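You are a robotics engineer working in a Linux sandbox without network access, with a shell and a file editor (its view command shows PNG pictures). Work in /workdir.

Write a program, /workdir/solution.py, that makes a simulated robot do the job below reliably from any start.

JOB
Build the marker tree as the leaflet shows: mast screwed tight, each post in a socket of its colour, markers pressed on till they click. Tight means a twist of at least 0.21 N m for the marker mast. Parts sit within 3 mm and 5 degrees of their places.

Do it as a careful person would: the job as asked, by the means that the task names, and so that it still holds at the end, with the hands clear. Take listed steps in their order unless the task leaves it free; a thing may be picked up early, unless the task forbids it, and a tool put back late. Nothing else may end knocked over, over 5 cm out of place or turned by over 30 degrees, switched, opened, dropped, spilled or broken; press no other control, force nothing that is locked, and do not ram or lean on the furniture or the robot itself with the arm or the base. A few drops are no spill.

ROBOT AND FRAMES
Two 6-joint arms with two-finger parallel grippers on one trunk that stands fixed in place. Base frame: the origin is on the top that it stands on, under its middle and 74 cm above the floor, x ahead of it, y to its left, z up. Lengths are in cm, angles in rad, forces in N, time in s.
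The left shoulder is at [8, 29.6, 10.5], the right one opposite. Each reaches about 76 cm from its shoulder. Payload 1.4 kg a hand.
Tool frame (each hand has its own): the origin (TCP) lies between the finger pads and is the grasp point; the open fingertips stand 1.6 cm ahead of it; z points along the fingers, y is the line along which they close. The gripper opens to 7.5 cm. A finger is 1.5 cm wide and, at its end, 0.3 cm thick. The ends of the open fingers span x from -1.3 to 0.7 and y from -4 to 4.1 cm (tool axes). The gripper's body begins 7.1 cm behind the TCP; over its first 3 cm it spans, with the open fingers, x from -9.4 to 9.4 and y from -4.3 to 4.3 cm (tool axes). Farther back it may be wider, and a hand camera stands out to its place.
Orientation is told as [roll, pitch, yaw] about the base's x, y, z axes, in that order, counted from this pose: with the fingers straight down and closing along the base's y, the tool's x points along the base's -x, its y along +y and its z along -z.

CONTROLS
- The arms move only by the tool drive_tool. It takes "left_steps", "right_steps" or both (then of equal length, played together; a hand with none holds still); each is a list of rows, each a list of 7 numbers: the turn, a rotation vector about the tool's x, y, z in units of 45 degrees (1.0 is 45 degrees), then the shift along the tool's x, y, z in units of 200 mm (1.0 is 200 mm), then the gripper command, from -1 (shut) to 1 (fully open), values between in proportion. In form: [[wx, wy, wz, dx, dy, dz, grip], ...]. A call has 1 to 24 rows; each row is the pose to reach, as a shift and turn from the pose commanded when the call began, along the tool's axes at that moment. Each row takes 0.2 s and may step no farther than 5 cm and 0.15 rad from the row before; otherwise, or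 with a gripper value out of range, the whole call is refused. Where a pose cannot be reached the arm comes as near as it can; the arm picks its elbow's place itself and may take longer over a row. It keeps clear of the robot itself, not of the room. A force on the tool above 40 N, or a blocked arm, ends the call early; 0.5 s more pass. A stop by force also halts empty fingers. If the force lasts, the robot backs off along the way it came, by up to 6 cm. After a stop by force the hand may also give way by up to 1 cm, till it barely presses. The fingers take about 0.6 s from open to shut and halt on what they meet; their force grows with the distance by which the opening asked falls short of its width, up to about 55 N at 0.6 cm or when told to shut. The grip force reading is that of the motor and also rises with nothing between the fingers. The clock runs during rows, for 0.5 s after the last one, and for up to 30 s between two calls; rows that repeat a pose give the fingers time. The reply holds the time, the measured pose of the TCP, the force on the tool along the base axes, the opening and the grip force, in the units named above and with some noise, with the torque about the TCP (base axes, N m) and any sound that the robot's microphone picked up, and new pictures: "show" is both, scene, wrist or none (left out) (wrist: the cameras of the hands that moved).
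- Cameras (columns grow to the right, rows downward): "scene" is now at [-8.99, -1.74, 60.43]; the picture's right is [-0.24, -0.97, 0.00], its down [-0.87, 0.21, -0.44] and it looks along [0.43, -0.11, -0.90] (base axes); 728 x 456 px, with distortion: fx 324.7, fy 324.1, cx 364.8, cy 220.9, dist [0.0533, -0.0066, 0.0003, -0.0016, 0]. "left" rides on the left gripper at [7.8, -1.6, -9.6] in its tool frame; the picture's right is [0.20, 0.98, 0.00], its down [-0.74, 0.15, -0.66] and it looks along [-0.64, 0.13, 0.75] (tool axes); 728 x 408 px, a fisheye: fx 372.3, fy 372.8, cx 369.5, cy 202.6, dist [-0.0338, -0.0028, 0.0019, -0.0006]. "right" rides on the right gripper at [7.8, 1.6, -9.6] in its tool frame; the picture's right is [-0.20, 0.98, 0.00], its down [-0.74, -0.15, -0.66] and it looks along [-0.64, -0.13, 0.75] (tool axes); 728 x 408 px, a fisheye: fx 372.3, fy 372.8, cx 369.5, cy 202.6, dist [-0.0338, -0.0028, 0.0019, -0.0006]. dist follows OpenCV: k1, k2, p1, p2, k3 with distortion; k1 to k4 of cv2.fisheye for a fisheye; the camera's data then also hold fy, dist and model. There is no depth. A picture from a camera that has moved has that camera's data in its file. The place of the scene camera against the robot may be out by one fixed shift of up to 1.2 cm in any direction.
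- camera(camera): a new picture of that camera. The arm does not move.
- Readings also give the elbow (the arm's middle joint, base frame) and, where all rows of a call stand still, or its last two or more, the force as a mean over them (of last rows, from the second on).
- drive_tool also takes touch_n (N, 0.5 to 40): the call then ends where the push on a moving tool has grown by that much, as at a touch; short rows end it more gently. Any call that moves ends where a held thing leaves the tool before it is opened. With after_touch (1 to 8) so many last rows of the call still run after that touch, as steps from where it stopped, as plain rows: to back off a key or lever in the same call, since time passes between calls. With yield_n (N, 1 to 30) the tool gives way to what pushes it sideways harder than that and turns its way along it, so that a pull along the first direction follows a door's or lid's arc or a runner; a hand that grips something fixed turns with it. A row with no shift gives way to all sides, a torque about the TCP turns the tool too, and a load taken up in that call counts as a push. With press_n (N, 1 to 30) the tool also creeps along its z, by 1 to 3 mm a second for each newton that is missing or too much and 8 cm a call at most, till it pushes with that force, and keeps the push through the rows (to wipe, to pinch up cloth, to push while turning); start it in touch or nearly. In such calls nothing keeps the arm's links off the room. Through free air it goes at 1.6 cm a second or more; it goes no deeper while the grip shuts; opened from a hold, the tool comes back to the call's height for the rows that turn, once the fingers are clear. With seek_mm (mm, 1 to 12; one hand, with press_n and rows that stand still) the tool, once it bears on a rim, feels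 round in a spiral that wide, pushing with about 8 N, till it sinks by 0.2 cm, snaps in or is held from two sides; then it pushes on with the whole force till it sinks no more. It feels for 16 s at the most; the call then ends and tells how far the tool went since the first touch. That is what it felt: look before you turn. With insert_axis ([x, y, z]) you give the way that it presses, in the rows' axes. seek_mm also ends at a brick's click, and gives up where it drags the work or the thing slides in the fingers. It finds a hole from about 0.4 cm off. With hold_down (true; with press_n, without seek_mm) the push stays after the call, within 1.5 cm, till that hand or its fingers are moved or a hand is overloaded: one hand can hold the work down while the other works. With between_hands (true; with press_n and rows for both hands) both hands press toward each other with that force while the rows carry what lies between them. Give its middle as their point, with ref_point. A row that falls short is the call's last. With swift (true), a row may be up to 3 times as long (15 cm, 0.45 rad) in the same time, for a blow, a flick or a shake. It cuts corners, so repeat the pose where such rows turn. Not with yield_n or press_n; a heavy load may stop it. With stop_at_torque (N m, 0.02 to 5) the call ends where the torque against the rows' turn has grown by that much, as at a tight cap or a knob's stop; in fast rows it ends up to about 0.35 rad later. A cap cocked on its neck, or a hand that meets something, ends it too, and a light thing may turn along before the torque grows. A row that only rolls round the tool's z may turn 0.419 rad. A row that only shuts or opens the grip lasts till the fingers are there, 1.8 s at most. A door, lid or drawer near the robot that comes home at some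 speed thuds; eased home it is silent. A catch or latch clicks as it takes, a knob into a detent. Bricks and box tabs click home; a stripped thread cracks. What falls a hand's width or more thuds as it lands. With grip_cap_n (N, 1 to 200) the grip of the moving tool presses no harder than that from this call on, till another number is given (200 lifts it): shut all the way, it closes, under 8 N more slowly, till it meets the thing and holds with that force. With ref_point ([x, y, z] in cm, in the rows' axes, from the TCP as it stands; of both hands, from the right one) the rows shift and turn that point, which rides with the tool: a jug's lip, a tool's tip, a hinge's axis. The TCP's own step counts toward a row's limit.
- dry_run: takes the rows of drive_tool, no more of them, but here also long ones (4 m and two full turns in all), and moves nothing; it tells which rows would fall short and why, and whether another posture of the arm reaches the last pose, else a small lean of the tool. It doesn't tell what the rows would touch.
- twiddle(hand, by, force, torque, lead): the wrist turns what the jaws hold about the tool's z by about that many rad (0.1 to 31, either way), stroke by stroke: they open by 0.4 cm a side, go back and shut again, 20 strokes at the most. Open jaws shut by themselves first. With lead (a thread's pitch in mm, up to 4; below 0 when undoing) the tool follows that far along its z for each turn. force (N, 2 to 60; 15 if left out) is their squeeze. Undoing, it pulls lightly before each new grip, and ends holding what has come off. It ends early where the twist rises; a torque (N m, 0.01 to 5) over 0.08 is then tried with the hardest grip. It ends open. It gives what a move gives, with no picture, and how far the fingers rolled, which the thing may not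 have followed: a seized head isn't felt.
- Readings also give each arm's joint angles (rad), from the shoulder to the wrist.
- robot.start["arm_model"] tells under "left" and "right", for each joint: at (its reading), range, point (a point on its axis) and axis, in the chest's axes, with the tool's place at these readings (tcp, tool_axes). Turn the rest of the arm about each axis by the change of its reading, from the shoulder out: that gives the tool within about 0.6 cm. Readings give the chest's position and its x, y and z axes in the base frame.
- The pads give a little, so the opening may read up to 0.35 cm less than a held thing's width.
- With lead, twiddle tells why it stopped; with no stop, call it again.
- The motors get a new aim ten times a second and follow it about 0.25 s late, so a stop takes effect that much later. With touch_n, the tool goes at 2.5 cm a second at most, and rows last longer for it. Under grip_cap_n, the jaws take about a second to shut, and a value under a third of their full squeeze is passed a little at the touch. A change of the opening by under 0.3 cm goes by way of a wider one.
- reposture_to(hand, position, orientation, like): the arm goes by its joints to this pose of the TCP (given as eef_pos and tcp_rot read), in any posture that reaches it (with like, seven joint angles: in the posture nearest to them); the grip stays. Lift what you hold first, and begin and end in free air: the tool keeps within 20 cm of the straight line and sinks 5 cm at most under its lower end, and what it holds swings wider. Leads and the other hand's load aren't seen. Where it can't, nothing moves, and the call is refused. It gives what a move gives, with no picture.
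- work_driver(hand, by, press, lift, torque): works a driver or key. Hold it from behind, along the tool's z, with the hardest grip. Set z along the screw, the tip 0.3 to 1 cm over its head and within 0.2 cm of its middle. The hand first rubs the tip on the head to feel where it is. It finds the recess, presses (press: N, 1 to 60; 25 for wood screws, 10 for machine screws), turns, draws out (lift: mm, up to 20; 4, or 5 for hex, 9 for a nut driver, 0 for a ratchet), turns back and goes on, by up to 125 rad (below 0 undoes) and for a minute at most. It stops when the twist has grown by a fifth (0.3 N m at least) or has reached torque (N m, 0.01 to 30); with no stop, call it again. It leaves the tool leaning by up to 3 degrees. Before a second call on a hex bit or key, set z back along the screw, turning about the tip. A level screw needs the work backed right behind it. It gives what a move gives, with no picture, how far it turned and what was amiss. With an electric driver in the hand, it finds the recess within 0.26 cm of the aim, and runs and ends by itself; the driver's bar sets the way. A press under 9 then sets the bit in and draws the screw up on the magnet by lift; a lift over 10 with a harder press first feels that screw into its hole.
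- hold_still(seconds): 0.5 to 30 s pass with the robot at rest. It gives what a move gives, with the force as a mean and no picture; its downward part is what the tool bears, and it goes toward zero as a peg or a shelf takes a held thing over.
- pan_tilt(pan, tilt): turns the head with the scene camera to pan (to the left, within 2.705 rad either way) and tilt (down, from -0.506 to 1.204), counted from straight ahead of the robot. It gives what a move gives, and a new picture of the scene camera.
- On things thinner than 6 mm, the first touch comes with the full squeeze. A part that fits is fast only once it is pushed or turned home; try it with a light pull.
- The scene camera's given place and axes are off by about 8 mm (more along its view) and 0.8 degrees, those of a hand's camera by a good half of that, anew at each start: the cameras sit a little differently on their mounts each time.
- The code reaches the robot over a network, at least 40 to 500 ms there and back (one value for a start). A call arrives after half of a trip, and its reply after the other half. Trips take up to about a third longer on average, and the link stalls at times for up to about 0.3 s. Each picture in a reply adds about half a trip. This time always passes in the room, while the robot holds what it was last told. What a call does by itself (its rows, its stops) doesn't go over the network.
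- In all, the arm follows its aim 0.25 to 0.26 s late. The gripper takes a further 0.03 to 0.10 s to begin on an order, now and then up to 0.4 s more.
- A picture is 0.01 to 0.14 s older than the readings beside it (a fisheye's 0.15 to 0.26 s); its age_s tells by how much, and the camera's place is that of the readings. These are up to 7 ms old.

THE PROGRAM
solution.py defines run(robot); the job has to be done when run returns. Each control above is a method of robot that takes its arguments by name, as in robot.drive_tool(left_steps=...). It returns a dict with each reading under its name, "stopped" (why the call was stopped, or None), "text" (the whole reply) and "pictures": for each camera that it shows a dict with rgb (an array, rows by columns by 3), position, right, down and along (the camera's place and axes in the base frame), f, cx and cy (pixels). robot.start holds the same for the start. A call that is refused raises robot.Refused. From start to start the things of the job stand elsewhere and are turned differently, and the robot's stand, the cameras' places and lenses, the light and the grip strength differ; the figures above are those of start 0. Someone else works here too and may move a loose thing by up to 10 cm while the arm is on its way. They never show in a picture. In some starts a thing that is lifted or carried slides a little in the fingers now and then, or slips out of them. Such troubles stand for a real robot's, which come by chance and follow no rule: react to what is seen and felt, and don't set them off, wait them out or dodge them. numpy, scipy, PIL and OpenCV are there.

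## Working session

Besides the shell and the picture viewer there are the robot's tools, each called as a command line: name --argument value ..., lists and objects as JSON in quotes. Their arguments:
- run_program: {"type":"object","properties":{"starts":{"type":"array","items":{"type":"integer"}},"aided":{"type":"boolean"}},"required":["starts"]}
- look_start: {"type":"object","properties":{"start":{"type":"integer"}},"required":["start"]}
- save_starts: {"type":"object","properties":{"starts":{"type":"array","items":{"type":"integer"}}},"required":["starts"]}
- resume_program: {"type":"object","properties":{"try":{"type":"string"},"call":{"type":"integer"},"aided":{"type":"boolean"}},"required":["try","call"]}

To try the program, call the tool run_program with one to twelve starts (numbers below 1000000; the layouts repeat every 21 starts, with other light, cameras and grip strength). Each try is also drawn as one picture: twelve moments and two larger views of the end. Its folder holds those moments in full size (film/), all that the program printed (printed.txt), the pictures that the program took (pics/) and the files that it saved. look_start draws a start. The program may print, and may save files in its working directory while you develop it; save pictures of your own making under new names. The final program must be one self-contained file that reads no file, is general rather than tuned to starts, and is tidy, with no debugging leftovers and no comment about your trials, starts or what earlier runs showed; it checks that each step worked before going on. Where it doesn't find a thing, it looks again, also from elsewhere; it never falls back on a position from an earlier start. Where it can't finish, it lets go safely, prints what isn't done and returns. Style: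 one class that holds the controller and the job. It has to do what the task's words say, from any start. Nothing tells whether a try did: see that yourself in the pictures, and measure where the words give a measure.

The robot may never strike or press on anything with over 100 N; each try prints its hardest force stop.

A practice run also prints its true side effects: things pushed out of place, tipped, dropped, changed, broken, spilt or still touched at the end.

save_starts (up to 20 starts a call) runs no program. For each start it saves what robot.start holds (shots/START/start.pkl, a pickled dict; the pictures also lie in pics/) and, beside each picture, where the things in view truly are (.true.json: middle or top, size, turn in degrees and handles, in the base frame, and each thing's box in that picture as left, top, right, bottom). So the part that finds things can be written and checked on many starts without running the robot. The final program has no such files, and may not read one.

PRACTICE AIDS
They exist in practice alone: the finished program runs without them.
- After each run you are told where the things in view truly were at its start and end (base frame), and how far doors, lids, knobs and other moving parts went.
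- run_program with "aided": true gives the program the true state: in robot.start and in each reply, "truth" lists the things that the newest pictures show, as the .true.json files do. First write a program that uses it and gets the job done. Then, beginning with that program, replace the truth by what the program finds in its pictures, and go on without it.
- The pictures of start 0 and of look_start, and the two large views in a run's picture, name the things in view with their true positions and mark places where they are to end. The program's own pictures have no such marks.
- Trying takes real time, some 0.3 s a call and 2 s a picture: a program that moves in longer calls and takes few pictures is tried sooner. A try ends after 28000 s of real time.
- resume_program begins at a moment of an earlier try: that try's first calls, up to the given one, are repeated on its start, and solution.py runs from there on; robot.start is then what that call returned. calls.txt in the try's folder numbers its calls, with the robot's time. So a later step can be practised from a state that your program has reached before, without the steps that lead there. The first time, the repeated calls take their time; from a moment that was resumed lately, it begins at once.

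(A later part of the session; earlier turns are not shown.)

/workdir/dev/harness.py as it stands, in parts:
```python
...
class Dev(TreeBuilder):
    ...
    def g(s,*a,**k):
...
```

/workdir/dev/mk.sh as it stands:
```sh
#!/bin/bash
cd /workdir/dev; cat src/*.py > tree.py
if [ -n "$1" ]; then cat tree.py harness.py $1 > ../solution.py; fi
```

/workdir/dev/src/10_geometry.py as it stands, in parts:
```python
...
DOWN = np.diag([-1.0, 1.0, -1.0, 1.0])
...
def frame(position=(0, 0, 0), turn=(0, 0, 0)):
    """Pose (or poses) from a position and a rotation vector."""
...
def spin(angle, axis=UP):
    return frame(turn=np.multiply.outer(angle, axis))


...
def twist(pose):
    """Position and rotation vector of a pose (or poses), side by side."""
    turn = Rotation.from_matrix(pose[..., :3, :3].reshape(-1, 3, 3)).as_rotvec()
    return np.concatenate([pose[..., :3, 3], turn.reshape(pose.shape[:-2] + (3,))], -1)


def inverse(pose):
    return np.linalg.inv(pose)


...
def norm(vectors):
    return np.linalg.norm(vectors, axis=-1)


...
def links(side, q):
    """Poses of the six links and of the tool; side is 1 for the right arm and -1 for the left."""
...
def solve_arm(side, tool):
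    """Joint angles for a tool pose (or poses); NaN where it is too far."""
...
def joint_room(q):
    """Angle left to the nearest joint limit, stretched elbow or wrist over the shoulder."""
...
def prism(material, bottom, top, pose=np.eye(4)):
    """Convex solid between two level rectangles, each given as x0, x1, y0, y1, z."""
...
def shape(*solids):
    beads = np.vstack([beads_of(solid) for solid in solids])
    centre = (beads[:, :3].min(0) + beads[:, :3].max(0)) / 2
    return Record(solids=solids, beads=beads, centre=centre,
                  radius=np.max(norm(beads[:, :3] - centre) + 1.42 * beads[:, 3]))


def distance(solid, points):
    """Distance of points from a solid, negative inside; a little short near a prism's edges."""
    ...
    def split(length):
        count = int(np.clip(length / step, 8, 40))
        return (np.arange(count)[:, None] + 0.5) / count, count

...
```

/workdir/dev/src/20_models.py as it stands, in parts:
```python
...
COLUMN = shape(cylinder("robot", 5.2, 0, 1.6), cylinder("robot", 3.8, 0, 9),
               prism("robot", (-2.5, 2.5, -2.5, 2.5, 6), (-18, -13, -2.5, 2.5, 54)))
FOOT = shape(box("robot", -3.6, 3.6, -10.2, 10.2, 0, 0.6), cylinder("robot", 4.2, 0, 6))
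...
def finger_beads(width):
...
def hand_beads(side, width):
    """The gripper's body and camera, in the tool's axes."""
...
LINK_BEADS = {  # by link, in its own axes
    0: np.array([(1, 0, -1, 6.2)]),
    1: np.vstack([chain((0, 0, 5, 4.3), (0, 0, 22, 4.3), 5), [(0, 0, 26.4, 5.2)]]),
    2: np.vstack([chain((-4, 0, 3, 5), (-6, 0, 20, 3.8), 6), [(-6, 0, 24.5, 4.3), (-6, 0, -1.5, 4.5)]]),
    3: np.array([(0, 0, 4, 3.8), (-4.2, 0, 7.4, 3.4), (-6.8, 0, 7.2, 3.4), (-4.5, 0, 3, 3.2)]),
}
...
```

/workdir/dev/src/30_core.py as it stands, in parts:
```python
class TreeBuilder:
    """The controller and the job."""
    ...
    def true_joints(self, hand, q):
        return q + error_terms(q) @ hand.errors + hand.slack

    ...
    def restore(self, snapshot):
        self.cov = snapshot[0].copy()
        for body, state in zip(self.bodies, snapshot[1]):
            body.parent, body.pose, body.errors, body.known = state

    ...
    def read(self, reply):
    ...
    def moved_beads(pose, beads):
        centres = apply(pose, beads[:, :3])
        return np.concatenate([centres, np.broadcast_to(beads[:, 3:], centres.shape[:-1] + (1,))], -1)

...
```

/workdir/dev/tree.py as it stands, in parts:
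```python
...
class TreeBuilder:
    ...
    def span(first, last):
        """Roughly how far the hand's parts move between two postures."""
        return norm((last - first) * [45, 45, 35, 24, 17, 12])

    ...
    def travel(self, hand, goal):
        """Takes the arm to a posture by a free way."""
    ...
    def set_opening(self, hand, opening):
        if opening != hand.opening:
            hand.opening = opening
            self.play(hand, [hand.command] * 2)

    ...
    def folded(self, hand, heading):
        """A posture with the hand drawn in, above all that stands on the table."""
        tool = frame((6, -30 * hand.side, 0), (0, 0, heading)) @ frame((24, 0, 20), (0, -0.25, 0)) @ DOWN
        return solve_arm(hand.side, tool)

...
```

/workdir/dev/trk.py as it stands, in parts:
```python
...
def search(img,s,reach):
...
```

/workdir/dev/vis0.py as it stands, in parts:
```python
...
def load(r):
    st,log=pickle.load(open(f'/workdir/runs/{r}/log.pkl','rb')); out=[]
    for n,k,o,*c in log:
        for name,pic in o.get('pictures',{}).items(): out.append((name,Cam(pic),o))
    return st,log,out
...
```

```bash
cd /workdir/runs; cat 008_start1/trace.txt | cut -c1-220
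```

```text
[0 0s] survey
[0 0s]   pic 2 right fing:95
[0 0s]   pic 3 left fing:93
[0 0s]   sync left
[2 4s]   sync righ
[5 9s]   pic 4 scene 
[5 9s]   found rack [ 29.06 -31.14   0.  ] 0.89 tilt 0
[5 9s]   found base [27.35 -5.52  0.  ] 1.00 tilt 0
[5 9s]   found spid [31.57 14.44  0.  ] 0.98 tilt 0
[5 9s]   found leaf [ 59.35 -18.56  -0.  ] 0.98 tilt 0
[5 9s]   found bloc [26.72 26.78 -0.  ] 1.00 tilt 0
[5 9s]   found mast [36.58 -8.99  0.  ] 0.99 tilt 0
[5 9s]   found coll [18.06  9.76 -0.  ] 1.00 tilt 0
[5 9s]   found lm18 [49.44 24.39 -0.  ] 1.00 tilt 0
[5 9s]   found sm25 [ 20.34 -15.1   -0.  ] 1.00 tilt 0
[5 9s]   found sm26 [ 24.3  -12.62  -0.  ] 1.00 tilt 0
[5 9s]   found sm27 [ 39.35 -35.9   -0.  ] 1.00 tilt 0
[5 9s]   found sm28 [ 36.3  -29.59  -0.  ] 1.00 tilt 0
[5 9s]   found sm29 [ 33.62 -24.97   0.  ] 0.74 tilt 0
[6 14s]   pic 5 scene base:98 rack:99 spid:98 mast:98 coll:99 rp19:91 bp20:99 yp21:97 rp22:92 bp23:99 lm18:99 sm25:99 sm26:99 sm27:99 sm28:99 sm29:99
[7 17s]   pic 6 scene base:89 rack:97 spid:99 mast:97 coll:95 rp19:93 bp20:96 yp21:96 rp22:96 bp23:96 yp24:98 lm18:99 sm25:99 sm26:99 sm27:99 sm28:99 sm29:99
[7 17s]   park righ
[7 17s]     travel righ [-1.2  -0.14  1.64  1.39  1.57 -0.  ]
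[8 22s]   travel left [ 0.69 -0.21  1.66  1.44  1.19  0.4 ]
[10 25s]   pic 7 left fing:92 base:81 rack:98 spid:97 mast:99 coll:99 rp19:83 bp20:93 yp21:89 rp22:86 bp23:95 yp24:87 sm25:88 sm26:93 sm27:99 sm28:93 sm29:93
[10 25s]   found sm30 [ 16.64 -32.49  -0.  ] 0.95 tilt 0
[10 25s]   travel left [1.39 0.45 0.99 1.27 1.85 1.32]
[12 31s]   pic 8 left fing:91 base:74 rack:86 spid:98 mast:92 coll:96 rp19:93 bp20:94 yp21:94 rp22:93 bp23:94 yp24:92 lm18:92 sm25:99 sm26:99 sm27:84 sm28:80 sm29:78
[12 31s]   travel left [-0.16 -0.06  1.58  1.22  1.22 -1.33]
[15 39s]   pic 9 left fing:92 base:74 rack:80 spid:98 mast:91 coll:92 rp19:64 bp20:83 yp21:75 rp22:21 yp24:99 lm18:83 sm25:99 sm26:66 sm28:99 sm29:99 sm30:99
[15 39s]   travel left [ 1.3  -0.43  2.07  1.11  2.16  0.92]
[17 45s]   pic 10 left fing:91 base:61 rack:50 spid:98 mast:91 rp19:90 bp20:86 yp21:95 rp22:91 bp23:93 lm18:85 sm25:67 sm26:95 sm27:97 sm29:89
[17 45s]   park left
[17 45s]     travel left [-1.2  -0.14  1.64  1.39  1.57 -0.  ]
[18 51s]   travel righ [ 0.69 -0.4   1.71  1.46  1.41  0.68]
[20 56s]   pic 11 right fing:89 base:77 rack:96 spid:98 mast:98 rp19:88 bp20:95 yp21:96 rp22:93 bp23:95 yp24:93 lm18:85 sm25:99 sm26:99 sm27:85 sm28:93 sm29:91 sm30:99
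[20 56s]   travel righ [1.19 0.65 0.84 1.21 1.79 1.37]
[22 62s]   pic 12 right fing:90 base:62 rack:39 spid:98 mast:90 coll:93 rp19:91 bp20:92 lm18:89 sm26:85 sm27:99 sm28:98 sm29:85
[22 62s]   travel righ [ 0.45  0.06  1.62  1.28  1.18 -1.89]
[25 71s]   pic 13 right fing:87 base:55 rack:99 spid:96 mast:97 coll:98 rp19:93 bp20:99 lm18:94 sm25:94 sm26:94
[25 71s]   travel righ [ 1.56 -0.63  1.96  1.27  1.8   1.33]
[28 80s]   pic 14 right fing:91 base:91 rack:75 spid:98 coll:99 rp19:93 bp20:91 yp21:94 rp22:92 bp23:95 yp24:94 lm18:99 sm25:94 sm26:89 sm27:78 sm28:90 sm29:91
[28 80s] CHECKPOINT survey call 28
[28 80s] mount spid base [0.  0.  2.3]
[28 80s]   plan spid [26.4  -7.43  2.29] ..
[28 80s]     -> (1.06,left,[-3.8  -0.2   1.76]) cpu 0.1
[28 80s]   pick left spid [-3.8  -0.2   1.76]
[28 80s]     park righ
[28 80s]       travel righ [-1.2  -0.14  1.64  1.39  1.57 -0.  ]
[31 91s]     travel left [ 0.74 -0.01  2.05  0.9   1.76  0.9 ]
[33 96s]     pic 15 left fing:95 base:45 spid:94 mast:75 lm18:89
[34 99s]     slide  miss [-0.08 -0.15  0.27] F [ 0.  -0.2  0.9] w 2.62 
[35 103s]     slide {'shake': 0.008} miss [-0.01  0.08 -0.09] F [-0.4  0.1 -1.1] w 2.62 
[36 103s]     pic 16 left fing:91 base:24 spid:93 mast:54
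[37 108s]     slide {'shake': 0.008} miss [-0.05  0.05 -0.04] F [ 0.5 -0.2 -0.2] w 2.62 
[39 112s]     slide  miss [-0.11  0.07 -0.39] F [-0.1  0.  -0.3] w 1.1 
[39 112s]   carry left base [0.  0.  2.3]
[39 112s]     travel left [ 1.07  0.43  1.41  1.04  1.5  -0.48]
[41 119s]   insert left base [0.  0.  2.3]
[42 119s]     pic 17 left fing:93 base:58 rack:85 spid:89 mast:92 rp19:90 sm25:94 sm30:83
[42 119s]       held [-3.45 -0.    2.46] [-0.21  0.   -0.98] off [-0.18  0.24  4.5 ] tilt 0.6 sd [0.04 0.03 0.03]
[42 119s]     line_up left base [0.  0.  2.3] 3.15
[43 124s]       slide {'shake': 0.008} miss [-0.08  0.08 -0.24] F [0.1 0.2 0.3] w 1.1 off [-0.1  -0.08  2.88] tilt 0.6
[44 128s]       slide {'shake': 0.008} miss [-0.07  0.07 -0.18] F [-0.1 -1.6 -0.6] w 1.1 off [-0.08 -0.07  2.96] tilt 0.1
[45 132s]       slide {'shake': 0.008} miss [-0.   -0.   -0.02] F [-0.9  0.4 -1.4] w 1.1 off [ 0.   -0.01  3.12] tilt 0.1
[46 132s]       pic 18 left fing:94 base:60 spid:90 mast:88 rp19:80 sm25:86 sm30:82
[46 132s]         held [-3.45 -0.    2.46] [-0.21  0.   -0.98] off [ 0.01 -0.03  3.12] tilt 0.1 sd [0.03 0.02 0.03]
[47 135s]     slide  miss [ 0.01 -0.03  0.33] F [ 0.5 -0.1  0.4] w 1.1 off [0.03 0.   2.78] tilt 0.2
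[48 139s]     slide  miss [ 0.04 -0.01  0.38] F [-1.  -0.3 -0.3] w 1.1 off [0.01 0.04 0.38] tilt 0.2
[49 141s]     slide {'push': 1.98} miss [0.01 0.06 0.09] F [-0.1 -0.1  1.1] w 1.1 off [-0.06  0.    0.09] tilt 0.1
[50 143s]     slide {'push': 3.96} miss [-0.01  0.07  0.06] F [-1.2  1.9  2.2] w 1.1 off [-0.07 -0.02  0.05] tilt 0.2
[51 145s]     slide {'push': 6} miss [-0.03  0.06  0.01] F [-0.1  0.8  5.9] w 1.1 off [-0.06 -0.05  0.01] tilt 0.0
[52 146s]     slide  miss [ 0.09 -0.07  0.14] F [ 2.9 -7.   1. ] w 1.1 off [0.02 0.05 0.16] tilt 0.2
[52 146s]   -> left cpu 2.7
[52 146s] release left base [0.  0.  2.3] (0.05,0.05,0.10,0.02)
[54 150s]   slide  miss [-0.18 -0.17 -0.23] F [-0.4 -0.8 -1.4] w 2.67 
[55 150s] pic 19 left fing:96 base:41 rack:77 spid:93 mast:91 rp19:85 sm25:82 sm29:99
[55 150s] spider [ 0.01 -0.01  2.41 -0.   -0.   -1.58]
[55 150s] CHECKPOINT spider call 55
[55 150s] mount coll base [0.   0.   3.42]
[55 150s]   plan coll [26.36 -7.44  3.41] ..
[55 150s]     -> (1.87,left,[0.29 0.08 1.81]) cpu 0.3
[55 150s]   pick left coll [0.29 0.08 1.81]
[55 150s]     park righ
[56 153s]     travel left [ 1.13 -0.16  2.19  0.83  1.57 -0.07]
[58 157s]     pic 20 left fing:95 base:27 spid:94 coll:1 sm26:99
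[58 157s]     RAISE the collar isn't where it was
[58 157s] Traceback (most recent call last):
  File "solution.py", line 1522, in run
    seat=lift(3.42); h=d.mount(d.collar,d.base,seat); d.release(h,d.base,seat,[.05,.05,.1,.01,.01,0]); d.look(h); d.say('collar',twist(d.collar.pose)); d.checkpoint('collar')
                       ~~~~~~~^^^^^^^^^^^^^^^^^^^^^^
  File "solution.py", line 1505, in g
    r=f(s,*a,**k)
  File "solution.py", line 1433, in mount
    self.pick(hand, part, grip)
    ~~~~~~~~~^^^^^^^^^^^^^^^^^^
  File "solution.py", line 1505, in g
    r=f(s,*a,**k)
  File "solution.py", line 1361, in pick
    raise RuntimeError(f"the {part.name} isn't where it was")
RuntimeError: the collar isn't where it was
```

```bash
cd /workdir/runs; cat 008_start0/trace.txt | cut -c1-220 | tail -n 75
```

```text
[28 68s]   plan spid [ 30.71 -22.2    2.28] ..
[28 68s]     -> (0.85,righ,[1.49 2.83 1.76]) cpu 0.1
[28 68s]   pick righ spid [1.49 2.83 1.76]
[28 68s]     park left
[29 70s]     travel righ [ 0.73  0.24  1.78  0.86  1.54 -0.12]
[31 74s]     pic 15 right fing:91 base:88 spid:94 lm18:80 sm26:92 sm28:86 sm30:94
[32 77s]     slide  miss [0.08 0.05 0.23] F [ 0.5  0.6 -0.4] w 2.68 
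[33 81s]     slide {'shake': 0.008} miss [ 0.01  0.03 -0.05] F [0.3 0.5 0.7] w 2.68 
[34 81s]     pic 16 right fing:90 base:99 spid:91 sm26:89 sm30:75
[35 85s]     slide {'shake': 0.008} miss [ 0.03  0.03 -0.08] F [-0.3  0.7  0.1] w 2.68 
[37 88s]     slide  miss [-0.15 -0.1  -0.49] F [-0.4  0.6 -0.9] w 1.11 
[37 88s]   carry righ base [0.  0.  2.3]
[37 88s]     travel righ [0.32 0.05 1.91 0.93 1.57 0.04]
[38 92s]   insert righ base [0.  0.  2.3]
[39 92s]     pic 17 right fing:87 base:78 rack:94 spid:91 bp20:94 yp21:92 rp22:91 bp23:64 yp24:59 sm28:94
[39 92s]       held [ 3.49 -0.    0.98] [-0.21  0.01 -0.98] off [0.1  0.24 4.66] tilt 0.4 sd [0.03 0.03 0.03]
[39 92s]     line_up righ base [0.  0.  2.3] 3.15
[40 97s]       slide {'shake': 0.008} miss [ 0.04 -0.01 -0.13] F [ 0.1  0.3 -0.1] w 1.11 off [0.05 0.01 3.02] tilt 0.2
[41 100s]       slide {'shake': 0.008} miss [-0.05  0.04 -0.08] F [ 0.3  0.1 -1.1] w 1.11 off [-0.07 -0.01  3.07] tilt 0.1
[42 104s]       slide {'shake': 0.008} miss [0.02 0.02 0.03] F [-0.5 -0.4 -0.9] w 1.11 off [-0.01  0.02  3.19] tilt 0.2
[43 107s]       slide {'shake': 0.008} miss [-0.02  0.   -0.02] F [-0.2 -0.2 -0.4] w 1.11 off [-0.03 -0.01  3.14] tilt 0.2
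[44 111s]       slide {'shake': 0.008} miss [ 0.03 -0.04  0.03] F [ 0.1 -0.1 -1.9] w 1.11 off [ 0.05 -0.01  3.19] tilt 0.3
[45 111s]       pic 18 right fing:88 base:84 rack:97 spid:91 rp19:82 bp20:81 yp21:90 rp22:91 bp23:56 yp24:55 sm26:78 sm28:82
[45 111s]         held [ 3.49 -0.    0.98] [-0.21  0.01 -0.98] off [ 0.03 -0.03  3.18] tilt 0.3 sd [0.02 0.02 0.03]
[46 114s]     slide  miss [-0.02 -0.05  0.16] F [0.2 0.1 0.3] w 1.11 off [ 0.03 -0.05  2.61] tilt 0.3
[47 118s]     slide  miss [ 0.02 -0.05  0.33] F [-0.1  0.1  0. ] w 1.11 off [ 0.06 -0.02  0.32] tilt 0.3
[48 120s]     slide {'push': 1.98} miss [-0.01 -0.06  0.18] F [ 1.1 -0.4  2.5] w 1.11 off [ 0.04 -0.05  0.17] tilt 0.3
[49 121s]     slide {'push': 3.96} miss [-0.02 -0.05  0.15] F [0.5 0.3 4.2] w 1.11 off [ 0.01 -0.05  0.14] tilt 0.2
[50 123s]     slide {'push': 6} miss [-0.05 -0.04  0.11] F [2.9 0.6 5.4] w 1.11 off [-0.01 -0.06  0.11] tilt 0.1
[51 124s]     slide  miss [0.04 0.01 0.07] F [-0.1  0.1  0. ] w 1.11 off [ 0.01 -0.03  0.18] tilt 0.1
[51 124s]   -> righ cpu 2.9
[51 124s] release righ base [0.  0.  2.3] (0.05,0.05,0.10,0.02)
[53 127s]   slide  miss [-0.04 -0.01 -0.2 ] F [-4.3 -0.3 -2.4] w 2.7 
[54 127s] pic 19 right fing:94 base:60 rack:96 spid:94 rp19:86 bp20:81 yp21:90 rp22:90 bp23:49 yp24:44 sm26:99 sm29:92 sm30:99
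[54 127s] spider [-0.03  0.02  2.49 -0.    0.01 -3.14]
[54 127s] CHECKPOINT spider call 54
[54 127s] mount coll base [0.   0.   3.42]
[54 127s]   plan coll [ 30.65 -22.22   3.4 ] ..
[54 127s]     -> (2.31,righ,[-0.33  0.33  1.79]) cpu 0.2
[54 127s]   pick righ coll [-0.33  0.33  1.79]
[54 127s]     park left
[55 130s]     travel righ [ 1.38  0.43  1.57  0.6   1.33 -0.41]
[58 136s]     pic 20 right fing:89 mast:18 coll:77
[59 139s]     slide  miss [-0.06 -0.14  0.18] F [ 0.2 -1.5  0.2] w 4.52 
[60 143s]     slide {'shake': 0.008} miss [ 0.01  0.03 -0.15] F [ 1.   0.4 -0.2] w 4.52 
[61 143s]     pic 21 right fing:88 mast:21 coll:62
[62 144s]     TEXT drive_tool None ["right hand out of reach, approached as far as the arm can: row 3 (row 3: the arm would meet the robot's body; short by 0.4 cm and 0.017 rad)"]
[62 144s]     RAISE the right arm stopped short: out of reach
[62 144s] Traceback (most recent call last):
  File "solution.py", line 1522, in run
    seat=lift(3.42); h=d.mount(d.collar,d.base,seat); d.release(h,d.base,seat,[.05,.05,.1,.01,.01,0]); d.look(h); d.say('collar',twist(d.collar.pose)); d.checkpoint('collar')
                       ~~~~~~~^^^^^^^^^^^^^^^^^^^^^^
  File "solution.py", line 1505, in g
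    r=f(s,*a,**k)
  File "solution.py", line 1433, in mount
    self.pick(hand, part, grip)
    ~~~~~~~~~^^^^^^^^^^^^^^^^^^
  File "solution.py", line 1505, in g
    r=f(s,*a,**k)
  File "solution.py", line 1366, in pick
    self.settle(hand, self.world(part) @ grip, 0.08)
    ~~~~~~~~~~~^^^^^^^^^^^^^^^^^^^^^^^^^^^^^^^^^^^^^
  File "solution.py", line 1165, in settle
    self.slide(hand, tool, shake=0.008)
    ~~~~~~~~~~^^^^^^^^^^^^^^^^^^^^^^^^^
  File "solution.py", line 1485, in slide
    super().slide(hand,tool,*a,**k); T=s.world(hand); x=''
    ~~~~~~~~~~~~~^^^^^^^^^^^^^^^^^^
  File "solution.py", line 1160, in slide
    self.play(hand, np.clip(rows, JOINT_LOW + 0.005, JOINT_HIGH - 0.005))
    ~~~~~~~~~^^^^^^^^^^^^^^^^^^^^^^^^^^^^^^^^^^^^^^^^^^^^^^^^^^^^^^^^^^^^
  File "solution.py", line 1111, in play
    raise RuntimeError(f"the {hand.name} arm stopped short: {reply['stopped'] or 'out of reach'}")
RuntimeError: the right arm stopped short: out of reach
```

View /workdir/runs/008_start0/film.png

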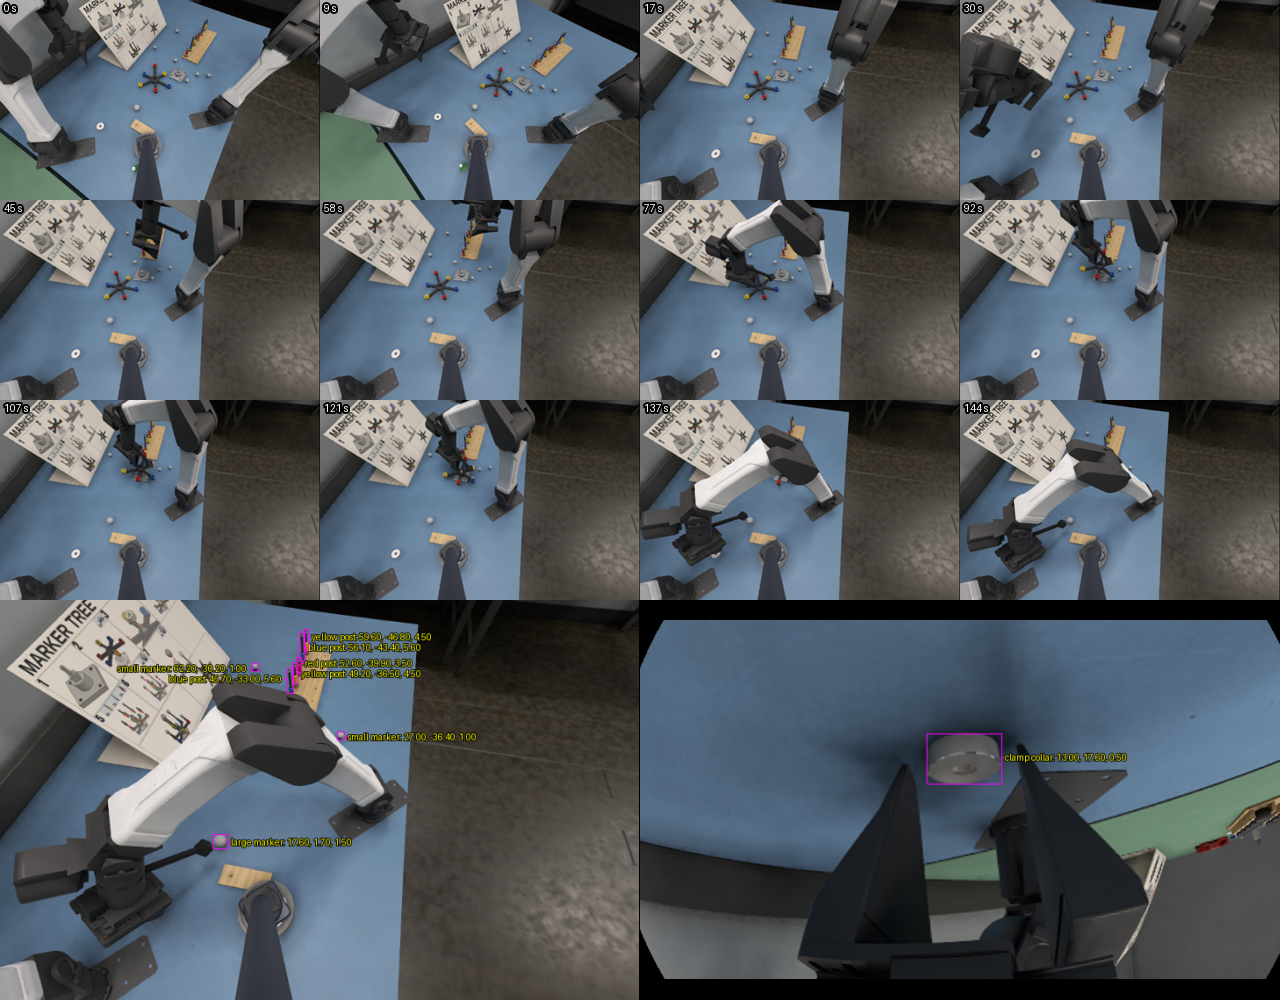

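```bash
cd /workdir/dev; cat > x2.py <<'EOF'
def selfgap(d,h,q,w):
    P=links(h.side,q); G=[(P[l],b) for l,b in LINK_BEADS.items()]+[(P[-1],hand_beads(h.side,w)),(P[-1],finger_beads(w)[::4])]
    B=[d.moved_beads(p,b) for p,b in G]; mine=np.concatenate(B[1:],1); o=d.hands[h is d.hands[0]]
    PO=links(o.side,o.q); TH=np.vstack([d.moved_beads(PO[l],b) for l,b in LINK_BEADS.items()]+[d.moved_beads(PO[-1],hand_beads(o.side,7.5))])
    pts,r=mine[...,:3],mine[...,3]
    col=(np.min([distance(s,pts) for s in COLUMN.solids],0)-r).min(1)
    ft=(np.min([distance(s,pts-o.home[:3,3]) for s in FOOT.solids],0)-r).min(1)
    oth=((norm(pts[:,:,None]-TH[:,:3])-TH[:,3]).min(2)-r).min(1)
    out=np.concatenate(B[4:],1); sh=np.concatenate(B[:2],1)
    own=((norm(out[:,:,None,:3]-sh[:,None,:,:3])-sh[:,None,:,3]).min(2)-out[...,3]).min(1)
    of=(np.min([distance(s,out[...,:3]-h.home[:3,3]) for s in FOOT.solids],0)-out[...,3]).min(1)
    return np.c_[col,ft,oth,own,of], (pts[...,2]-r).min(1)
def run(robot):
    d=restore(robot,'/workdir/runs/008_start0/ck_spider.pkl'); h=d.hands[1]; R=np.random.default_rng(5); out=[]
    d.travel(h,d.folded(h,0.6)); 
    for w in (4.5,):
        d.set_opening(h,w)
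        N=6000
        pos=R.uniform([-22,-45,0],[30,35,14],(N,3)); T=frame(pos)@spin(R.uniform(-np.pi,np.pi,N))@frame(turn=np.c_[np.zeros(N),-R.uniform(-.5,.8,N),np.zeros(N)])@DOWN
        Q=solve_arm(1,T); Q=Q[joint_room(Q)>.03]; g,z=selfgap(d,h,Q,w); Q,g=Q[z>-.3],g[z>-.3]
        free=Q[g.min(1)>4.5]; bad=Q[(g.min(1)<-.5)&(g.min(1)>-3)]; print(len(free),len(bad),np.bincount(g[(g.min(1)<-.5)&(g.min(1)>-3)].argmin(1)))
        for qb in bad[:420]:
            for qf in free[np.argsort(d.span(free,qb))[:12]]:
                way=np.linspace(h.command,qf,21)
                if selfgap(d,h,way,w)[0].min()>4 and joint_room(way).min()>.02: break
            else: continue
            fine=np.linspace(qf,qb,60); gg=selfgap(d,h,fine,w)[0].min(1); k=np.argmax(gg<4.2)
            rows=np.vstack([way[4::4],np.linspace(fine[k],qb,19)])
            st=twist(inverse(links(1,h.command)[-1])@links(1,rows)[-1]); st=np.hstack([st[:,3:]/(np.pi/4),st[:,:3]/20,np.full((24,1),w/3.75-1)])
            try: o=robot.dry_run(right_steps=st.tolist())
            except robot.Refused as e: o=dict(text='REFUSED '+str(e))
            out.append((w,rows,d.hands[0].q,o['text']))
            if len(out)<4: print(o)
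    _pk.dump(out,open('dry.pkl','wb'))
EOF
./mk.sh x2.py
```

```text
(no output)
```

resume_program --try "008_start0" --call 54

```text
start 0: the program ran to its end; ended at 181 s after 254 calls; force stops 0; side effects: none; picture: runs/009_start0/film.png
truly, at the start (base frame, cm): marker spider middle [31.8, -9.6, 1.0], turned -13.0 degrees; clamp collar middle [13.0, 17.6, 0.5], turned 51.0 degrees; red post middle [42.2, -29.5, 3.5], turned -45.0 degrees; blue post middle [56.1, -43.4, 5.6], turned -45.0 degrees; yellow post middle [49.2, -36.5, 4.5], turned -45.0 degrees; red post middle [52.6, -39.9, 3.5], turned -45.0 degrees; blue post middle [45.7, -33.0, 5.6], turned -45.0 degrees; yellow post middle [59.6, -46.8, 4.5], turned -45.0 degrees; marker mast middle [-6.3, 5.3, 5.4], turned 177.0 degrees; small marker middle [40.3, -22.9, 1.0], turned -103.0 degrees; small marker middle [51.9, -14.1, 1.0], turned -179.0 degrees; small marker middle [26.5, -24.8, 1.0], turned -142.0 degrees; small marker middle [29.0, -31.1, 1.0], turned 56.0 degrees; small marker middle [62.2, -30.2, 1.0], turned 127.0 degrees; small marker middle [27.0, -36.4, 1.0], turned -41.0 degrees; large marker middle [17.6, 1.7, 1.5], turned -28.0 degrees
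truly, at the end (base frame, cm): marker spider middle [32.0, -22.3, 3.4], turned -45.0 degrees; clamp collar middle [13.0, 17.6, 0.5], turned 51.0 degrees; red post middle [42.2, -29.5, 3.5], turned -45.0 degrees; blue post middle [56.1, -43.4, 5.6], turned -45.0 degrees; yellow post middle [49.2, -36.5, 4.5], turned -45.0 degrees; red post middle [52.6, -39.9, 3.5], turned -45.0 degrees; blue post middle [45.7, -33.0, 5.6], turned -45.0 degrees; yellow post middle [59.6, -46.8, 4.5], turned -45.0 degrees; small marker middle [40.3, -22.9, 1.0], turned -103.0 degrees; small marker middle [51.9, -14.1, 1.0], turned -179.0 degrees; small marker middle [26.5, -24.8, 1.0], turned -142.0 degrees; small marker middle [29.0, -31.1, 1.0], turned 56.0 degrees; small marker middle [62.2, -30.2, 1.0], turned 127.0 degrees; small marker middle [27.0, -36.4, 1.0], turned -41.0 degrees; large marker middle [17.6, 1.7, 1.5], turned -28.0 degrees; leaflet middle [61.3, -4.3, 13.3], turned -44.0 degrees
768 351 [205   0  18 128]
{'stopped': None, 'text': 'every row is in reach', 'every row is in reach': '', 'pictures': {}}
{'stopped': None, 'text': "right hand would fall short: row 13, 14, 15, 16, 17, 18, 19, 20, 21, 22, 23, 24 (row 13: the arm would meet the robot's body; short by 0.5 cm and 0.017 rad; another posture of the arm reaches the last pose)", 'right hand would fall short': "row 13, 14, 15, 16, 17, 18, 19, 20, 21, 22, 23, 24 (row 13: the arm would meet the robot's body; short by 0.5 cm and 0.017 rad; another posture of the arm reaches the last pose)", 'pictures': {}}
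{'stopped': None, 'text': "right hand would fall short: row 21, 22, 23, 24 (row 21: the arm would meet the robot's body; short by 0.5 cm and 0.017 rad; no clear posture reaches the last pose from here)", 'right hand would fall short': "row 21, 22, 23, 24 (row 21: the arm would meet the robot's body; short by 0.5 cm and 0.017 rad; no clear posture reaches the last pose from here)", 'pictures': {}}
```

```bash
cd /workdir/dev; cat > t6.py <<'EOF'
from dbg import *
import re
src=open('x2.py').read().split('def run')[0]; exec(src)
d=TreeBuilder.__new__(TreeBuilder); d.__dict__.update(pickle.load(open('../runs/008_start0/ck_spider.pkl','rb'))); h=d.hands[1]
D=pickle.load(open('../runs/009_start0/dry.pkl','rb'))
res={k:[] for k in range(5)}; ok={k:[] for k in range(5)}
import collections; why=collections.Counter()
for w,rows,oq,t in D:
    g,_=selfgap(d,h,rows,w); m=re.search(r'\(row (\d+): ([^;]*);',t)
    if not m: ok[g[-1].argmin()].append(g[-1].min()); why[t[:30]]+=1; continue
    k=int(m[1])-1; why[m[2]]+=1
    res[g[k].argmin()].append((g[k].min(),g[k-1].min(),m[2][-12:]))
print(why)
for k,n in enumerate(['col','foot','other','own','ownfoot']):
    print(n,'fail at',np.sort([r[0] for r in res[k]]).round(1),'\n  ok at',np.sort(ok[k]).round(1))
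EOF
OMP_NUM_THREADS=1 python t6.py
```

```text
Counter({"the arm would meet the robot's body": 192, 'every row is in reach': 39, 'the arm would meet the other arm': 12, 'joint 4 at its end (1 is at the shoulder)': 5, 'joint 6 at its end (1 is at the shoulder)': 4})
col fail at [-3.2 -3.1 -3.  -2.7 -2.6 -2.6 -2.5 -2.4 -2.3 -2.3 -2.2 -2.2 -2.2 -2.2 -2.2 -2.1 -2.1 -2.1 -2.  -1.9 -1.9 -1.9 -1.9 -1.8 -1.7 -1.6 -1.6 -1.6 -1.6 -1.5 -1.5 -1.5 -1.4
 -1.4 -1.4 -1.4 -1.3 -1.3 -1.2 -1.2 -1.2 -1.2 -1.1 -1.1 -1.1 -1.1 -1.1 -1.1 -1.  -1.  -1.  -1.  -1.  -1.  -0.9 -0.8 -0.8 -0.8 -0.8 -0.8 -0.8 -0.7 -0.7 -0.7 -0.7 -0.7
 -0.7 -0.7 -0.7 -0.7 -0.7 -0.6 -0.6 -0.6 -0.6 -0.5 -0.5 -0.5 -0.5 -0.5 -0.5 -0.4 -0.4 -0.3 -0.3 -0.3 -0.2 -0.1 -0.1 -0.1 -0.1 -0.   0.   0.   0.   0.1  0.1  0.1  0.1
  0.2  0.2  0.2  0.3  0.3  0.3  0.3  0.4  0.4  0.5  0.5  0.7  0.9  1.1] 
  ok at [-2.2 -2.2 -2.  -1.9 -1.8 -1.8 -1.8 -1.7 -1.4 -1.3 -1.3 -1.2 -1.2 -1.  -1.  -0.9 -0.9 -0.9 -0.9 -0.8 -0.8 -0.6 -0.5 -0.5]
foot fail at [] 
  ok at []
other fail at [-0.8 -0.8 -0.8 -0.8 -0.5 -0.5 -0.3 -0.1 -0.1 -0.  -0.   0.1  0.1  0.2  0.4  1.2  1.6  1.7  2.   3. ] 
  ok at [-0.8 -0.8]
own fail at [-2.5 -2.3 -2.2 -2.1 -2.1 -2.  -1.9 -1.8 -1.8 -1.8 -1.7 -1.6 -1.6 -1.6 -1.6 -1.6 -1.4 -1.3 -1.3 -1.3 -1.3 -1.2 -1.1 -1.1 -1.  -1.  -0.9 -0.8 -0.8 -0.7 -0.7 -0.7 -0.7
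 -0.7 -0.7 -0.6 -0.6 -0.6 -0.6 -0.5 -0.5 -0.5 -0.5 -0.4 -0.4 -0.3 -0.2 -0.2 -0.2 -0.2 -0.2 -0.2 -0.1 -0.   0.   0.1  0.4  0.5  0.5  0.6  0.9  1.1  1.5  2.2  2.3  2.8
  3.   6.2  6.2  6.4  6.8  6.8  7.8] 
  ok at [-1.4 -1.3 -1.3 -1.3 -1.2 -1.2 -1.  -1.  -0.9 -0.8 -0.6 -0.5 -0.5]
ownfoot fail at [0.3 0.9 1.6 2.6 5.3 5.3 7.4] 
  ok at []
```

```bash
cd /workdir/dev; cat > t6.py <<'EOF'
from dbg import *
import re
d=TreeBuilder.__new__(TreeBuilder); d.__dict__.update(pickle.load(open('../runs/008_start0/ck_spider.pkl','rb'))); h=d.hands[1]; o=d.hands[0]
D=pickle.load(open('../runs/009_start0/dry.pkl','rb'))
def table(q,w):
    P=links(h.side,q); G=[(P[l],b) for l,b in LINK_BEADS.items()]+[(P[-1],hand_beads(h.side,w)[:20]),(P[-1],hand_beads(h.side,w)[20:24]),(P[-1],hand_beads(h.side,w)[24:]),(P[-1],finger_beads(w))]
    B=[d.moved_beads(p,b) for p,b in G]; PO=links(o.side,o.q); TH=[d.moved_beads(PO[l],b) for l,b in LINK_BEADS.items()]
    out={}
    for n,b in zip(['sh','upper','lower','wrist','rail','motor','cam','fing'],B):
        if n=='sh': continue
        for i,s in enumerate(COLUMN.solids): out[n,'col%d'%i]=(distance(s,b[:,:3])-b[:,3]).min()
        for i,s in enumerate(FOOT.solids):
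            out[n,'ofoot%d'%i]=(distance(s,b[:,:3]-o.home[:3,3])-b[:,3]).min()
            if n not in('upper',): out[n,'foot%d'%i]=(distance(s,b[:,:3]-h.home[:3,3])-b[:,3]).min()
        for i,t in enumerate(TH): out[n,'o%d'%i]=(cdist(b[:,:3],t[:,:3])-b[:,3:]-t[:,3]).min()
        if n not in('upper','lower','wrist'):
            for i,t in enumerate(B[:3]):
                if i<2 or n!='motor': out[n,'own%d'%i]=(cdist(b[:,:3],t[:,:3])-b[:,3:]-t[:,3]).min()
    return out
import collections; R=collections.defaultdict(list); OK=collections.defaultdict(list)
for w,rows,oq,t in D:
    m=re.search(r'\(row (\d+): ([^;]*);',t); k=int(m[1])-1 if m else 24
    for r in rows[max(k-3,0):k][::-1][:1]:
        for key,v in table(r,w).items(): OK[key].append(v)
    if m and 'meet' in m[2]:
        T=table(rows[k],w); s=sorted(T,key=T.get); R[s[0]].append(T[s[0]])
        if T[s[0]]>1: print(k,m[2][-10:],[(x,round(T[x],1)) for x in s[:3]],rows[k].round(2))
for k in sorted(R): print(k,len(R[k]),'fail max',np.sort(R[k])[-3:].round(1),'ok min',np.min(OK[k]).round(1))
EOF
OMP_NUM_THREADS=1 python t6.py | sed 's/np.float64//g'
```

```text
11 bot's body [(('cam', 'own1'), (2.3)), (('cam', 'own0'), (3.1)), (('fing', 'own0'), (3.3))] [-1.61 -0.25  2.35  1.19  1.63 -0.64]
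8 bot's body [(('fing', 'o0'), (3.0)), (('cam', 'o1'), (3.3)), (('rail', 'o0'), (3.8))] [1.33 0.76 1.12 1.23 1.12 1.65]
16  other arm [(('cam', 'own2'), (8.8)), (('wrist', 'o3'), (9.7)), (('rail', 'own2'), (10.1))] [ 1.12  0.84  0.91  1.01  1.22 -0.73]
15 bot's body [(('fing', 'foot0'), (2.5)), (('cam', 'own1'), (2.8)), (('fing', 'own0'), (3.2))] [-1.33 -0.07  2.34  1.21  1.46  0.37]
15 bot's body [(('cam', 'col2'), (1.1)), (('cam', 'col1'), (1.2)), (('rail', 'o0'), (1.4))] [ 1.58  0.58  1.41  0.7   1.53 -0.08]
14  other arm [(('cam', 'own2'), (8.6)), (('wrist', 'o3'), (9.1)), (('rail', 'own2'), (10.4))] [ 1.1   0.86  0.87  0.96  1.37 -0.52]
15 bot's body [(('rail', 'o0'), (1.6)), (('rail', 'o1'), (1.7)), (('cam', 'col1'), (1.8))] [ 1.56  0.57  1.42  0.7   1.49 -0.14]
9 bot's body [(('fing', 'own0'), (2.2)), (('rail', 'own0'), (2.3)), (('fing', 'foot0'), (3.7))] [ 1.58 -0.52  2.45  1.2   1.49 -1.47]
11  other arm [(('cam', 'ofoot0'), (8.4)), (('cam', 'own2'), (8.5)), (('rail', 'ofoot0'), (8.9))] [1.23 0.85 0.95 1.04 1.66 0.27]
15 bot's body [(('fing', 'own0'), (3.0)), (('cam', 'own1'), (3.6)), (('rail', 'own0'), (3.6))] [-1.25 -0.36  2.36  1.21  1.57 -0.79]
12  other arm [(('cam', 'ofoot0'), (8.0)), (('rail', 'ofoot0'), (8.2)), (('cam', 'own2'), (8.5))] [1.23 0.9  0.9  1.05 1.64 0.24]
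11 bot's body [(('fing', 'foot0'), (1.4)), (('cam', 'own0'), (2.3)), (('rail', 'own0'), (3.2))] [ 1.54 -0.33  2.47  1.04  1.73  0.64]
14 bot's body [(('fing', 'foot0'), (1.5)), (('rail', 'own0'), (1.5)), (('fing', 'own0'), (2.3))] [ 1.45 -0.44  2.54  1.11  2.06  1.62]
12 bot's body [(('rail', 'o1'), (2.0)), (('rail', 'o0'), (2.9)), (('fing', 'o0'), (3.3))] [1.48 0.55 1.39 0.72 1.6  0.01]
9 bot's body [(('rail', 'own0'), (2.8)), (('fing', 'foot0'), (3.6)), (('fing', 'own0'), (4.0))] [-1.87 -0.37  2.59  0.95  1.83 -1.51]
('cam', 'col1') 4 fail max [-1.2  0.1  0.2] ok min -2.2
('cam', 'col2') 25 fail max [-0.7 -0.7  1.1] ok min -2.0
('cam', 'ofoot0') 2 fail max [8.  8.4] ok min 7.0
('cam', 'own0') 13 fail max [-0.7  0.5  0.6] ok min -1.5
('cam', 'own1') 18 fail max [-0.7 -0.6  2.3] ok min -2.2
('cam', 'own2') 2 fail max [8.6 8.8] ok min 7.0
('fing', 'col0') 2 fail max [-0.3  0.3] ok min 0.2
('fing', 'col1') 14 fail max [-0.   0.   0.9] ok min -0.5
('fing', 'col2') 6 fail max [-0.1  0.3  0.4] ok min -0.9
('fing', 'foot0') 5 fail max [1.4 1.5 2.5] ok min 0.4
('fing', 'o0') 2 fail max [-0.5  3. ] ok min -0.5
('fing', 'own0') 22 fail max [0.9 2.2 3. ] ok min -0.4
('lower', 'col2') 21 fail max [-1.2 -1.2 -1. ] ok min -2.2
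('rail', 'col1') 8 fail max [0.3 0.5 0.5] ok min -0.3
('rail', 'col2') 30 fail max [0.2 0.3 0.7] ok min -1.4
('rail', 'o0') 2 fail max [0.1 1.6] ok min -0.0
('rail', 'o1') 5 fail max [-0.3 -0.   2. ] ok min -0.5
('rail', 'own0') 13 fail max [-0.2 -0.2  2.8] ok min -1.4
('wrist', 'col2') 3 fail max [-0.5 -0.5 -0.1] ok min -1.7
('wrist', 'o1') 7 fail max [-0.   0.2  0.4] ok min -0.8
```

```bash
cd /workdir/dev; python - <<'EOF'
s=open('t6.py').read()
s=s.replace("def table(q,w):\n    P=links(h.side,q)","TRUE=int(sys.argv[1])\nFOOT=shape(prism('robot',(-3.6,3.6,-10.2,10.2,0.6),(-3.6,3.6,-3.6,3.6,7)))\ndef table(q,w):\n    P=links(h.side,d.true_joints(h,q) if TRUE else q)")
s=s.replace("for i,t in enumerate(TH): out","TH[2]=np.vstack([TH[2],d.moved_beads(PO[-1],hand_beads(-1,7.5)),d.moved_beads(PO[-1],finger_beads(7.5))])\n        for i,t in enumerate(TH): out")
open('t6.py','w').write(s)
EOF
for t in 0 1; do OMP_NUM_THREADS=1 python t6.py $t | sed 's/np.float64//g'; echo; done
```

```text
11 bot's body [(('cam', 'own1'), (2.3)), (('fing', 'foot0'), (2.7)), (('cam', 'own0'), (3.1))] [-1.61 -0.25  2.35  1.19  1.63 -0.64]
8 bot's body [(('fing', 'o0'), (3.0)), (('cam', 'o1'), (3.3)), (('fing', 'ofoot0'), (3.5))] [1.33 0.76 1.12 1.23 1.12 1.65]
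15 bot's body [(('cam', 'col2'), (1.1)), (('cam', 'col1'), (1.2)), (('rail', 'o0'), (1.4))] [ 1.58  0.58  1.41  0.7   1.53 -0.08]
15 bot's body [(('rail', 'o0'), (1.6)), (('rail', 'o1'), (1.7)), (('cam', 'col1'), (1.8))] [ 1.56  0.57  1.42  0.7   1.49 -0.14]
9 bot's body [(('fing', 'own0'), (2.2)), (('rail', 'own0'), (2.3)), (('fing', 'foot0'), (3.4))] [ 1.58 -0.52  2.45  1.2   1.49 -1.47]
15 bot's body [(('fing', 'own0'), (3.0)), (('cam', 'own1'), (3.6)), (('rail', 'own0'), (3.6))] [-1.25 -0.36  2.36  1.21  1.57 -0.79]
11 bot's body [(('fing', 'foot0'), (1.5)), (('cam', 'own0'), (2.3)), (('rail', 'own0'), (3.2))] [ 1.54 -0.33  2.47  1.04  1.73  0.64]
14 bot's body [(('fing', 'foot0'), (1.2)), (('rail', 'own0'), (1.5)), (('fing', 'own0'), (2.3))] [ 1.45 -0.44  2.54  1.11  2.06  1.62]
12 bot's body [(('rail', 'o1'), (2.0)), (('rail', 'o0'), (2.9)), (('fing', 'o0'), (3.3))] [1.48 0.55 1.39 0.72 1.6  0.01]
9 bot's body [(('fing', 'foot0'), (2.5)), (('rail', 'own0'), (2.8)), (('fing', 'own0'), (4.0))] [-1.87 -0.37  2.59  0.95  1.83 -1.51]
('cam', 'col1') 4 fail max [-1.2  0.1  0.2] ok min -2.2
('cam', 'col2') 25 fail max [-0.7 -0.7  1.1] ok min -2.0
('cam', 'own0') 13 fail max [-0.7  0.5  0.6] ok min -1.5
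('cam', 'own1') 18 fail max [-0.7 -0.6  2.3] ok min -2.2
('fing', 'col0') 2 fail max [-0.3  0.3] ok min 0.2
('fing', 'col1') 14 fail max [-0.   0.   0.9] ok min -0.5
('fing', 'col2') 6 fail max [-0.1  0.3  0.4] ok min -0.9
('fing', 'foot0') 6 fail max [1.2 1.5 2.5] ok min 0.5
('fing', 'o0') 2 fail max [-0.5  3. ] ok min -0.5
('fing', 'own0') 22 fail max [0.9 2.2 3. ] ok min -0.4
('lower', 'col2') 21 fail max [-1.2 -1.2 -1. ] ok min -2.2
('rail', 'col1') 8 fail max [0.3 0.5 0.5] ok min -0.3
('rail', 'col2') 30 fail max [0.2 0.3 0.7] ok min -1.4
('rail', 'o0') 2 fail max [0.1 1.6] ok min -0.0
('rail', 'o1') 5 fail max [-0.3 -0.   2. ] ok min -0.5
('rail', 'own0') 12 fail max [-0.2 -0.2 -0.2] ok min -1.4
('wrist', 'col2') 3 fail max [-0.5 -0.5 -0.1] ok min -1.7
('wrist', 'o1') 7 fail max [-0.   0.2  0.4] ok min -0.8
('wrist', 'o2') 4 fail max [0.1 0.7 0.8] ok min 0.1

11 bot's body [(('fing', 'foot0'), (2.2)), (('fing', 'own0'), (2.2)), (('cam', 'own1'), (2.3))] [-1.61 -0.25  2.35  1.19  1.63 -0.64]
8 bot's body [(('fing', 'o0'), (3.8)), (('cam', 'o1'), (3.8)), (('fing', 'ofoot0'), (4.0))] [1.33 0.76 1.12 1.23 1.12 1.65]
15 bot's body [(('cam', 'col1'), (1.4)), (('rail', 'o0'), (1.7)), (('wrist', 'o1'), (2.1))] [ 1.56  0.57  1.42  0.7   1.49 -0.14]
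9 bot's body [(('fing', 'own0'), (1.3)), (('rail', 'own0'), (1.6)), (('fing', 'foot0'), (2.5))] [ 1.58 -0.52  2.45  1.2   1.49 -1.47]
11  other arm [(('wrist', 'o2'), (1.2)), (('rail', 'o2'), (6.7)), (('lower', 'o2'), (6.7))] [1.23 0.85 0.95 1.04 1.66 0.27]
15 bot's body [(('fing', 'own0'), (2.0)), (('rail', 'own0'), (2.9)), (('fing', 'foot0'), (3.1))] [-1.25 -0.36  2.36  1.21  1.57 -0.79]
14 bot's body [(('cam', 'col0'), (1.0)), (('cam', 'col1'), (1.4)), (('cam', 'col2'), (1.4))] [1.51 0.   2.38 0.04 1.9  0.36]
12  other arm [(('wrist', 'o2'), (1.1)), (('lower', 'o2'), (5.9)), (('motor', 'o2'), (7.0))] [1.23 0.9  0.9  1.05 1.64 0.24]
12 bot's body [(('rail', 'o1'), (2.6)), (('rail', 'o0'), (2.8)), (('cam', 'col1'), (3.5))] [1.48 0.55 1.39 0.72 1.6  0.01]
9 bot's body [(('rail', 'own0'), (1.8)), (('fing', 'foot0'), (2.2)), (('fing', 'own0'), (3.0))] [-1.87 -0.37  2.59  0.95  1.83 -1.51]
('cam', 'col0') 1 fail max [1.] ok min 1.3
('cam', 'col1') 4 fail max [-1.1  0.8  1.4] ok min -1.7
('cam', 'col2') 24 fail max [-0.6 -0.6  0.3] ok min -2.8
('cam', 'own0') 9 fail max [-2.1 -1.2 -0.1] ok min -2.3
('cam', 'own1') 18 fail max [-1.3 -1.  -1. ] ok min -2.5
('fing', 'col0') 4 fail max [-0.4 -0.3  0.2] ok min -0.3
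('fing', 'col1') 13 fail max [-0.1 -0.   0.6] ok min -1.6
('fing', 'col2') 3 fail max [-1.4 -1.3 -0.1] ok min -1.6
('fing', 'foot0') 5 fail max [0.5 0.8 2.2] ok min -0.3
('fing', 'o0') 1 fail max [3.8] ok min 0.3
('fing', 'own0') 24 fail max [0.1 1.3 2. ] ok min -1.4
('lower', 'col2') 18 fail max [-1.7 -1.4 -1.2] ok min -2.2
('rail', 'col1') 7 fail max [0.1 0.6 0.8] ok min -0.8
('rail', 'col2') 36 fail max [0.2 0.3 0.6] ok min -2.2
('rail', 'o0') 1 fail max [0.3] ok min 0.3
('rail', 'o1') 6 fail max [0.4 0.4 2.6] ok min 0.3
('rail', 'own0') 15 fail max [-0.7  0.6  1.8] ok min -2.2
('wrist', 'col2') 4 fail max [-0.5 -0.1  0.6] ok min -1.3
('wrist', 'o1') 7 fail max [0.2 0.3 0.5] ok min -0.5
('wrist', 'o2') 4 fail max [0.5 1.1 1.2] ok min 0.6
```

```bash
cd /workdir/dev; for sh in "box('robot',-3.6,3.6,-10.2,10.2,0,6.7)" "box('robot',-3.6,3.6,-10.2,10.2,0,4.5)"; do sed "s/^FOOT=.*/FOOT=shape($sh)/" t6.py > t6b.py;  OMP_NUM_THREADS=1 python t6b.py 0 | sed 's/np.float64//g' | grep -v "col"; echo; done
```

```text
('cam', 'foot0') 1 fail max [0.1] ok min -1.2
('cam', 'own0') 11 fail max [-1.1 -1.  -0.7] ok min -1.5
('cam', 'own1') 17 fail max [-0.8 -0.7 -0.6] ok min -2.2
('fing', 'foot0') 15 fail max [0.2 0.3 0.3] ok min -0.8
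('fing', 'o0') 1 fail max [-0.5] ok min -0.5
('fing', 'ofoot0') 10 fail max [-0.1 -0.   0.3] ok min -0.6
('fing', 'own0') 16 fail max [-0.2 -0.2 -0. ] ok min -0.4
('rail', 'foot0') 1 fail max [-0.2] ok min 0.0
('rail', 'o1') 4 fail max [-0.5 -0.3 -0. ] ok min -0.5
('rail', 'own0') 11 fail max [-0.2 -0.2 -0.2] ok min -1.4
('wrist', 'o1') 3 fail max [-0.8 -0.8 -0.8] ok min -0.8
('wrist', 'o2') 4 fail max [0.1 0.7 0.8] ok min 0.1

8 bot's body [(('fing', 'ofoot0'), (1.2)), (('fing', 'o0'), (3.0)), (('cam', 'o1'), (3.3))] [1.33 0.76 1.12 1.23 1.12 1.65]
9 bot's body [(('fing', 'foot0'), (1.2)), (('rail', 'foot0'), (1.4)), (('rail', 'own0'), (2.8))] [-1.87 -0.37  2.59  0.95  1.83 -1.51]
('cam', 'own0') 13 fail max [-0.7  0.5  0.6] ok min -1.5
('cam', 'own1') 17 fail max [-0.8 -0.7 -0.6] ok min -2.2
('fing', 'foot0') 10 fail max [0.7 0.9 1.2] ok min -0.2
('fing', 'o0') 1 fail max [-0.5] ok min -0.5
('fing', 'ofoot0') 6 fail max [0.3 0.9 1.2] ok min 0.0
('fing', 'own0') 19 fail max [-0.   0.4  0.8] ok min -0.4
('rail', 'o1') 4 fail max [-0.5 -0.3 -0. ] ok min -0.5
('rail', 'own0') 12 fail max [-0.2 -0.2 -0.2] ok min -1.4
('wrist', 'o1') 7 fail max [-0.   0.2  0.4] ok min -0.8
('wrist', 'o2') 4 fail max [0.1 0.7 0.8] ok min 0.1
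```

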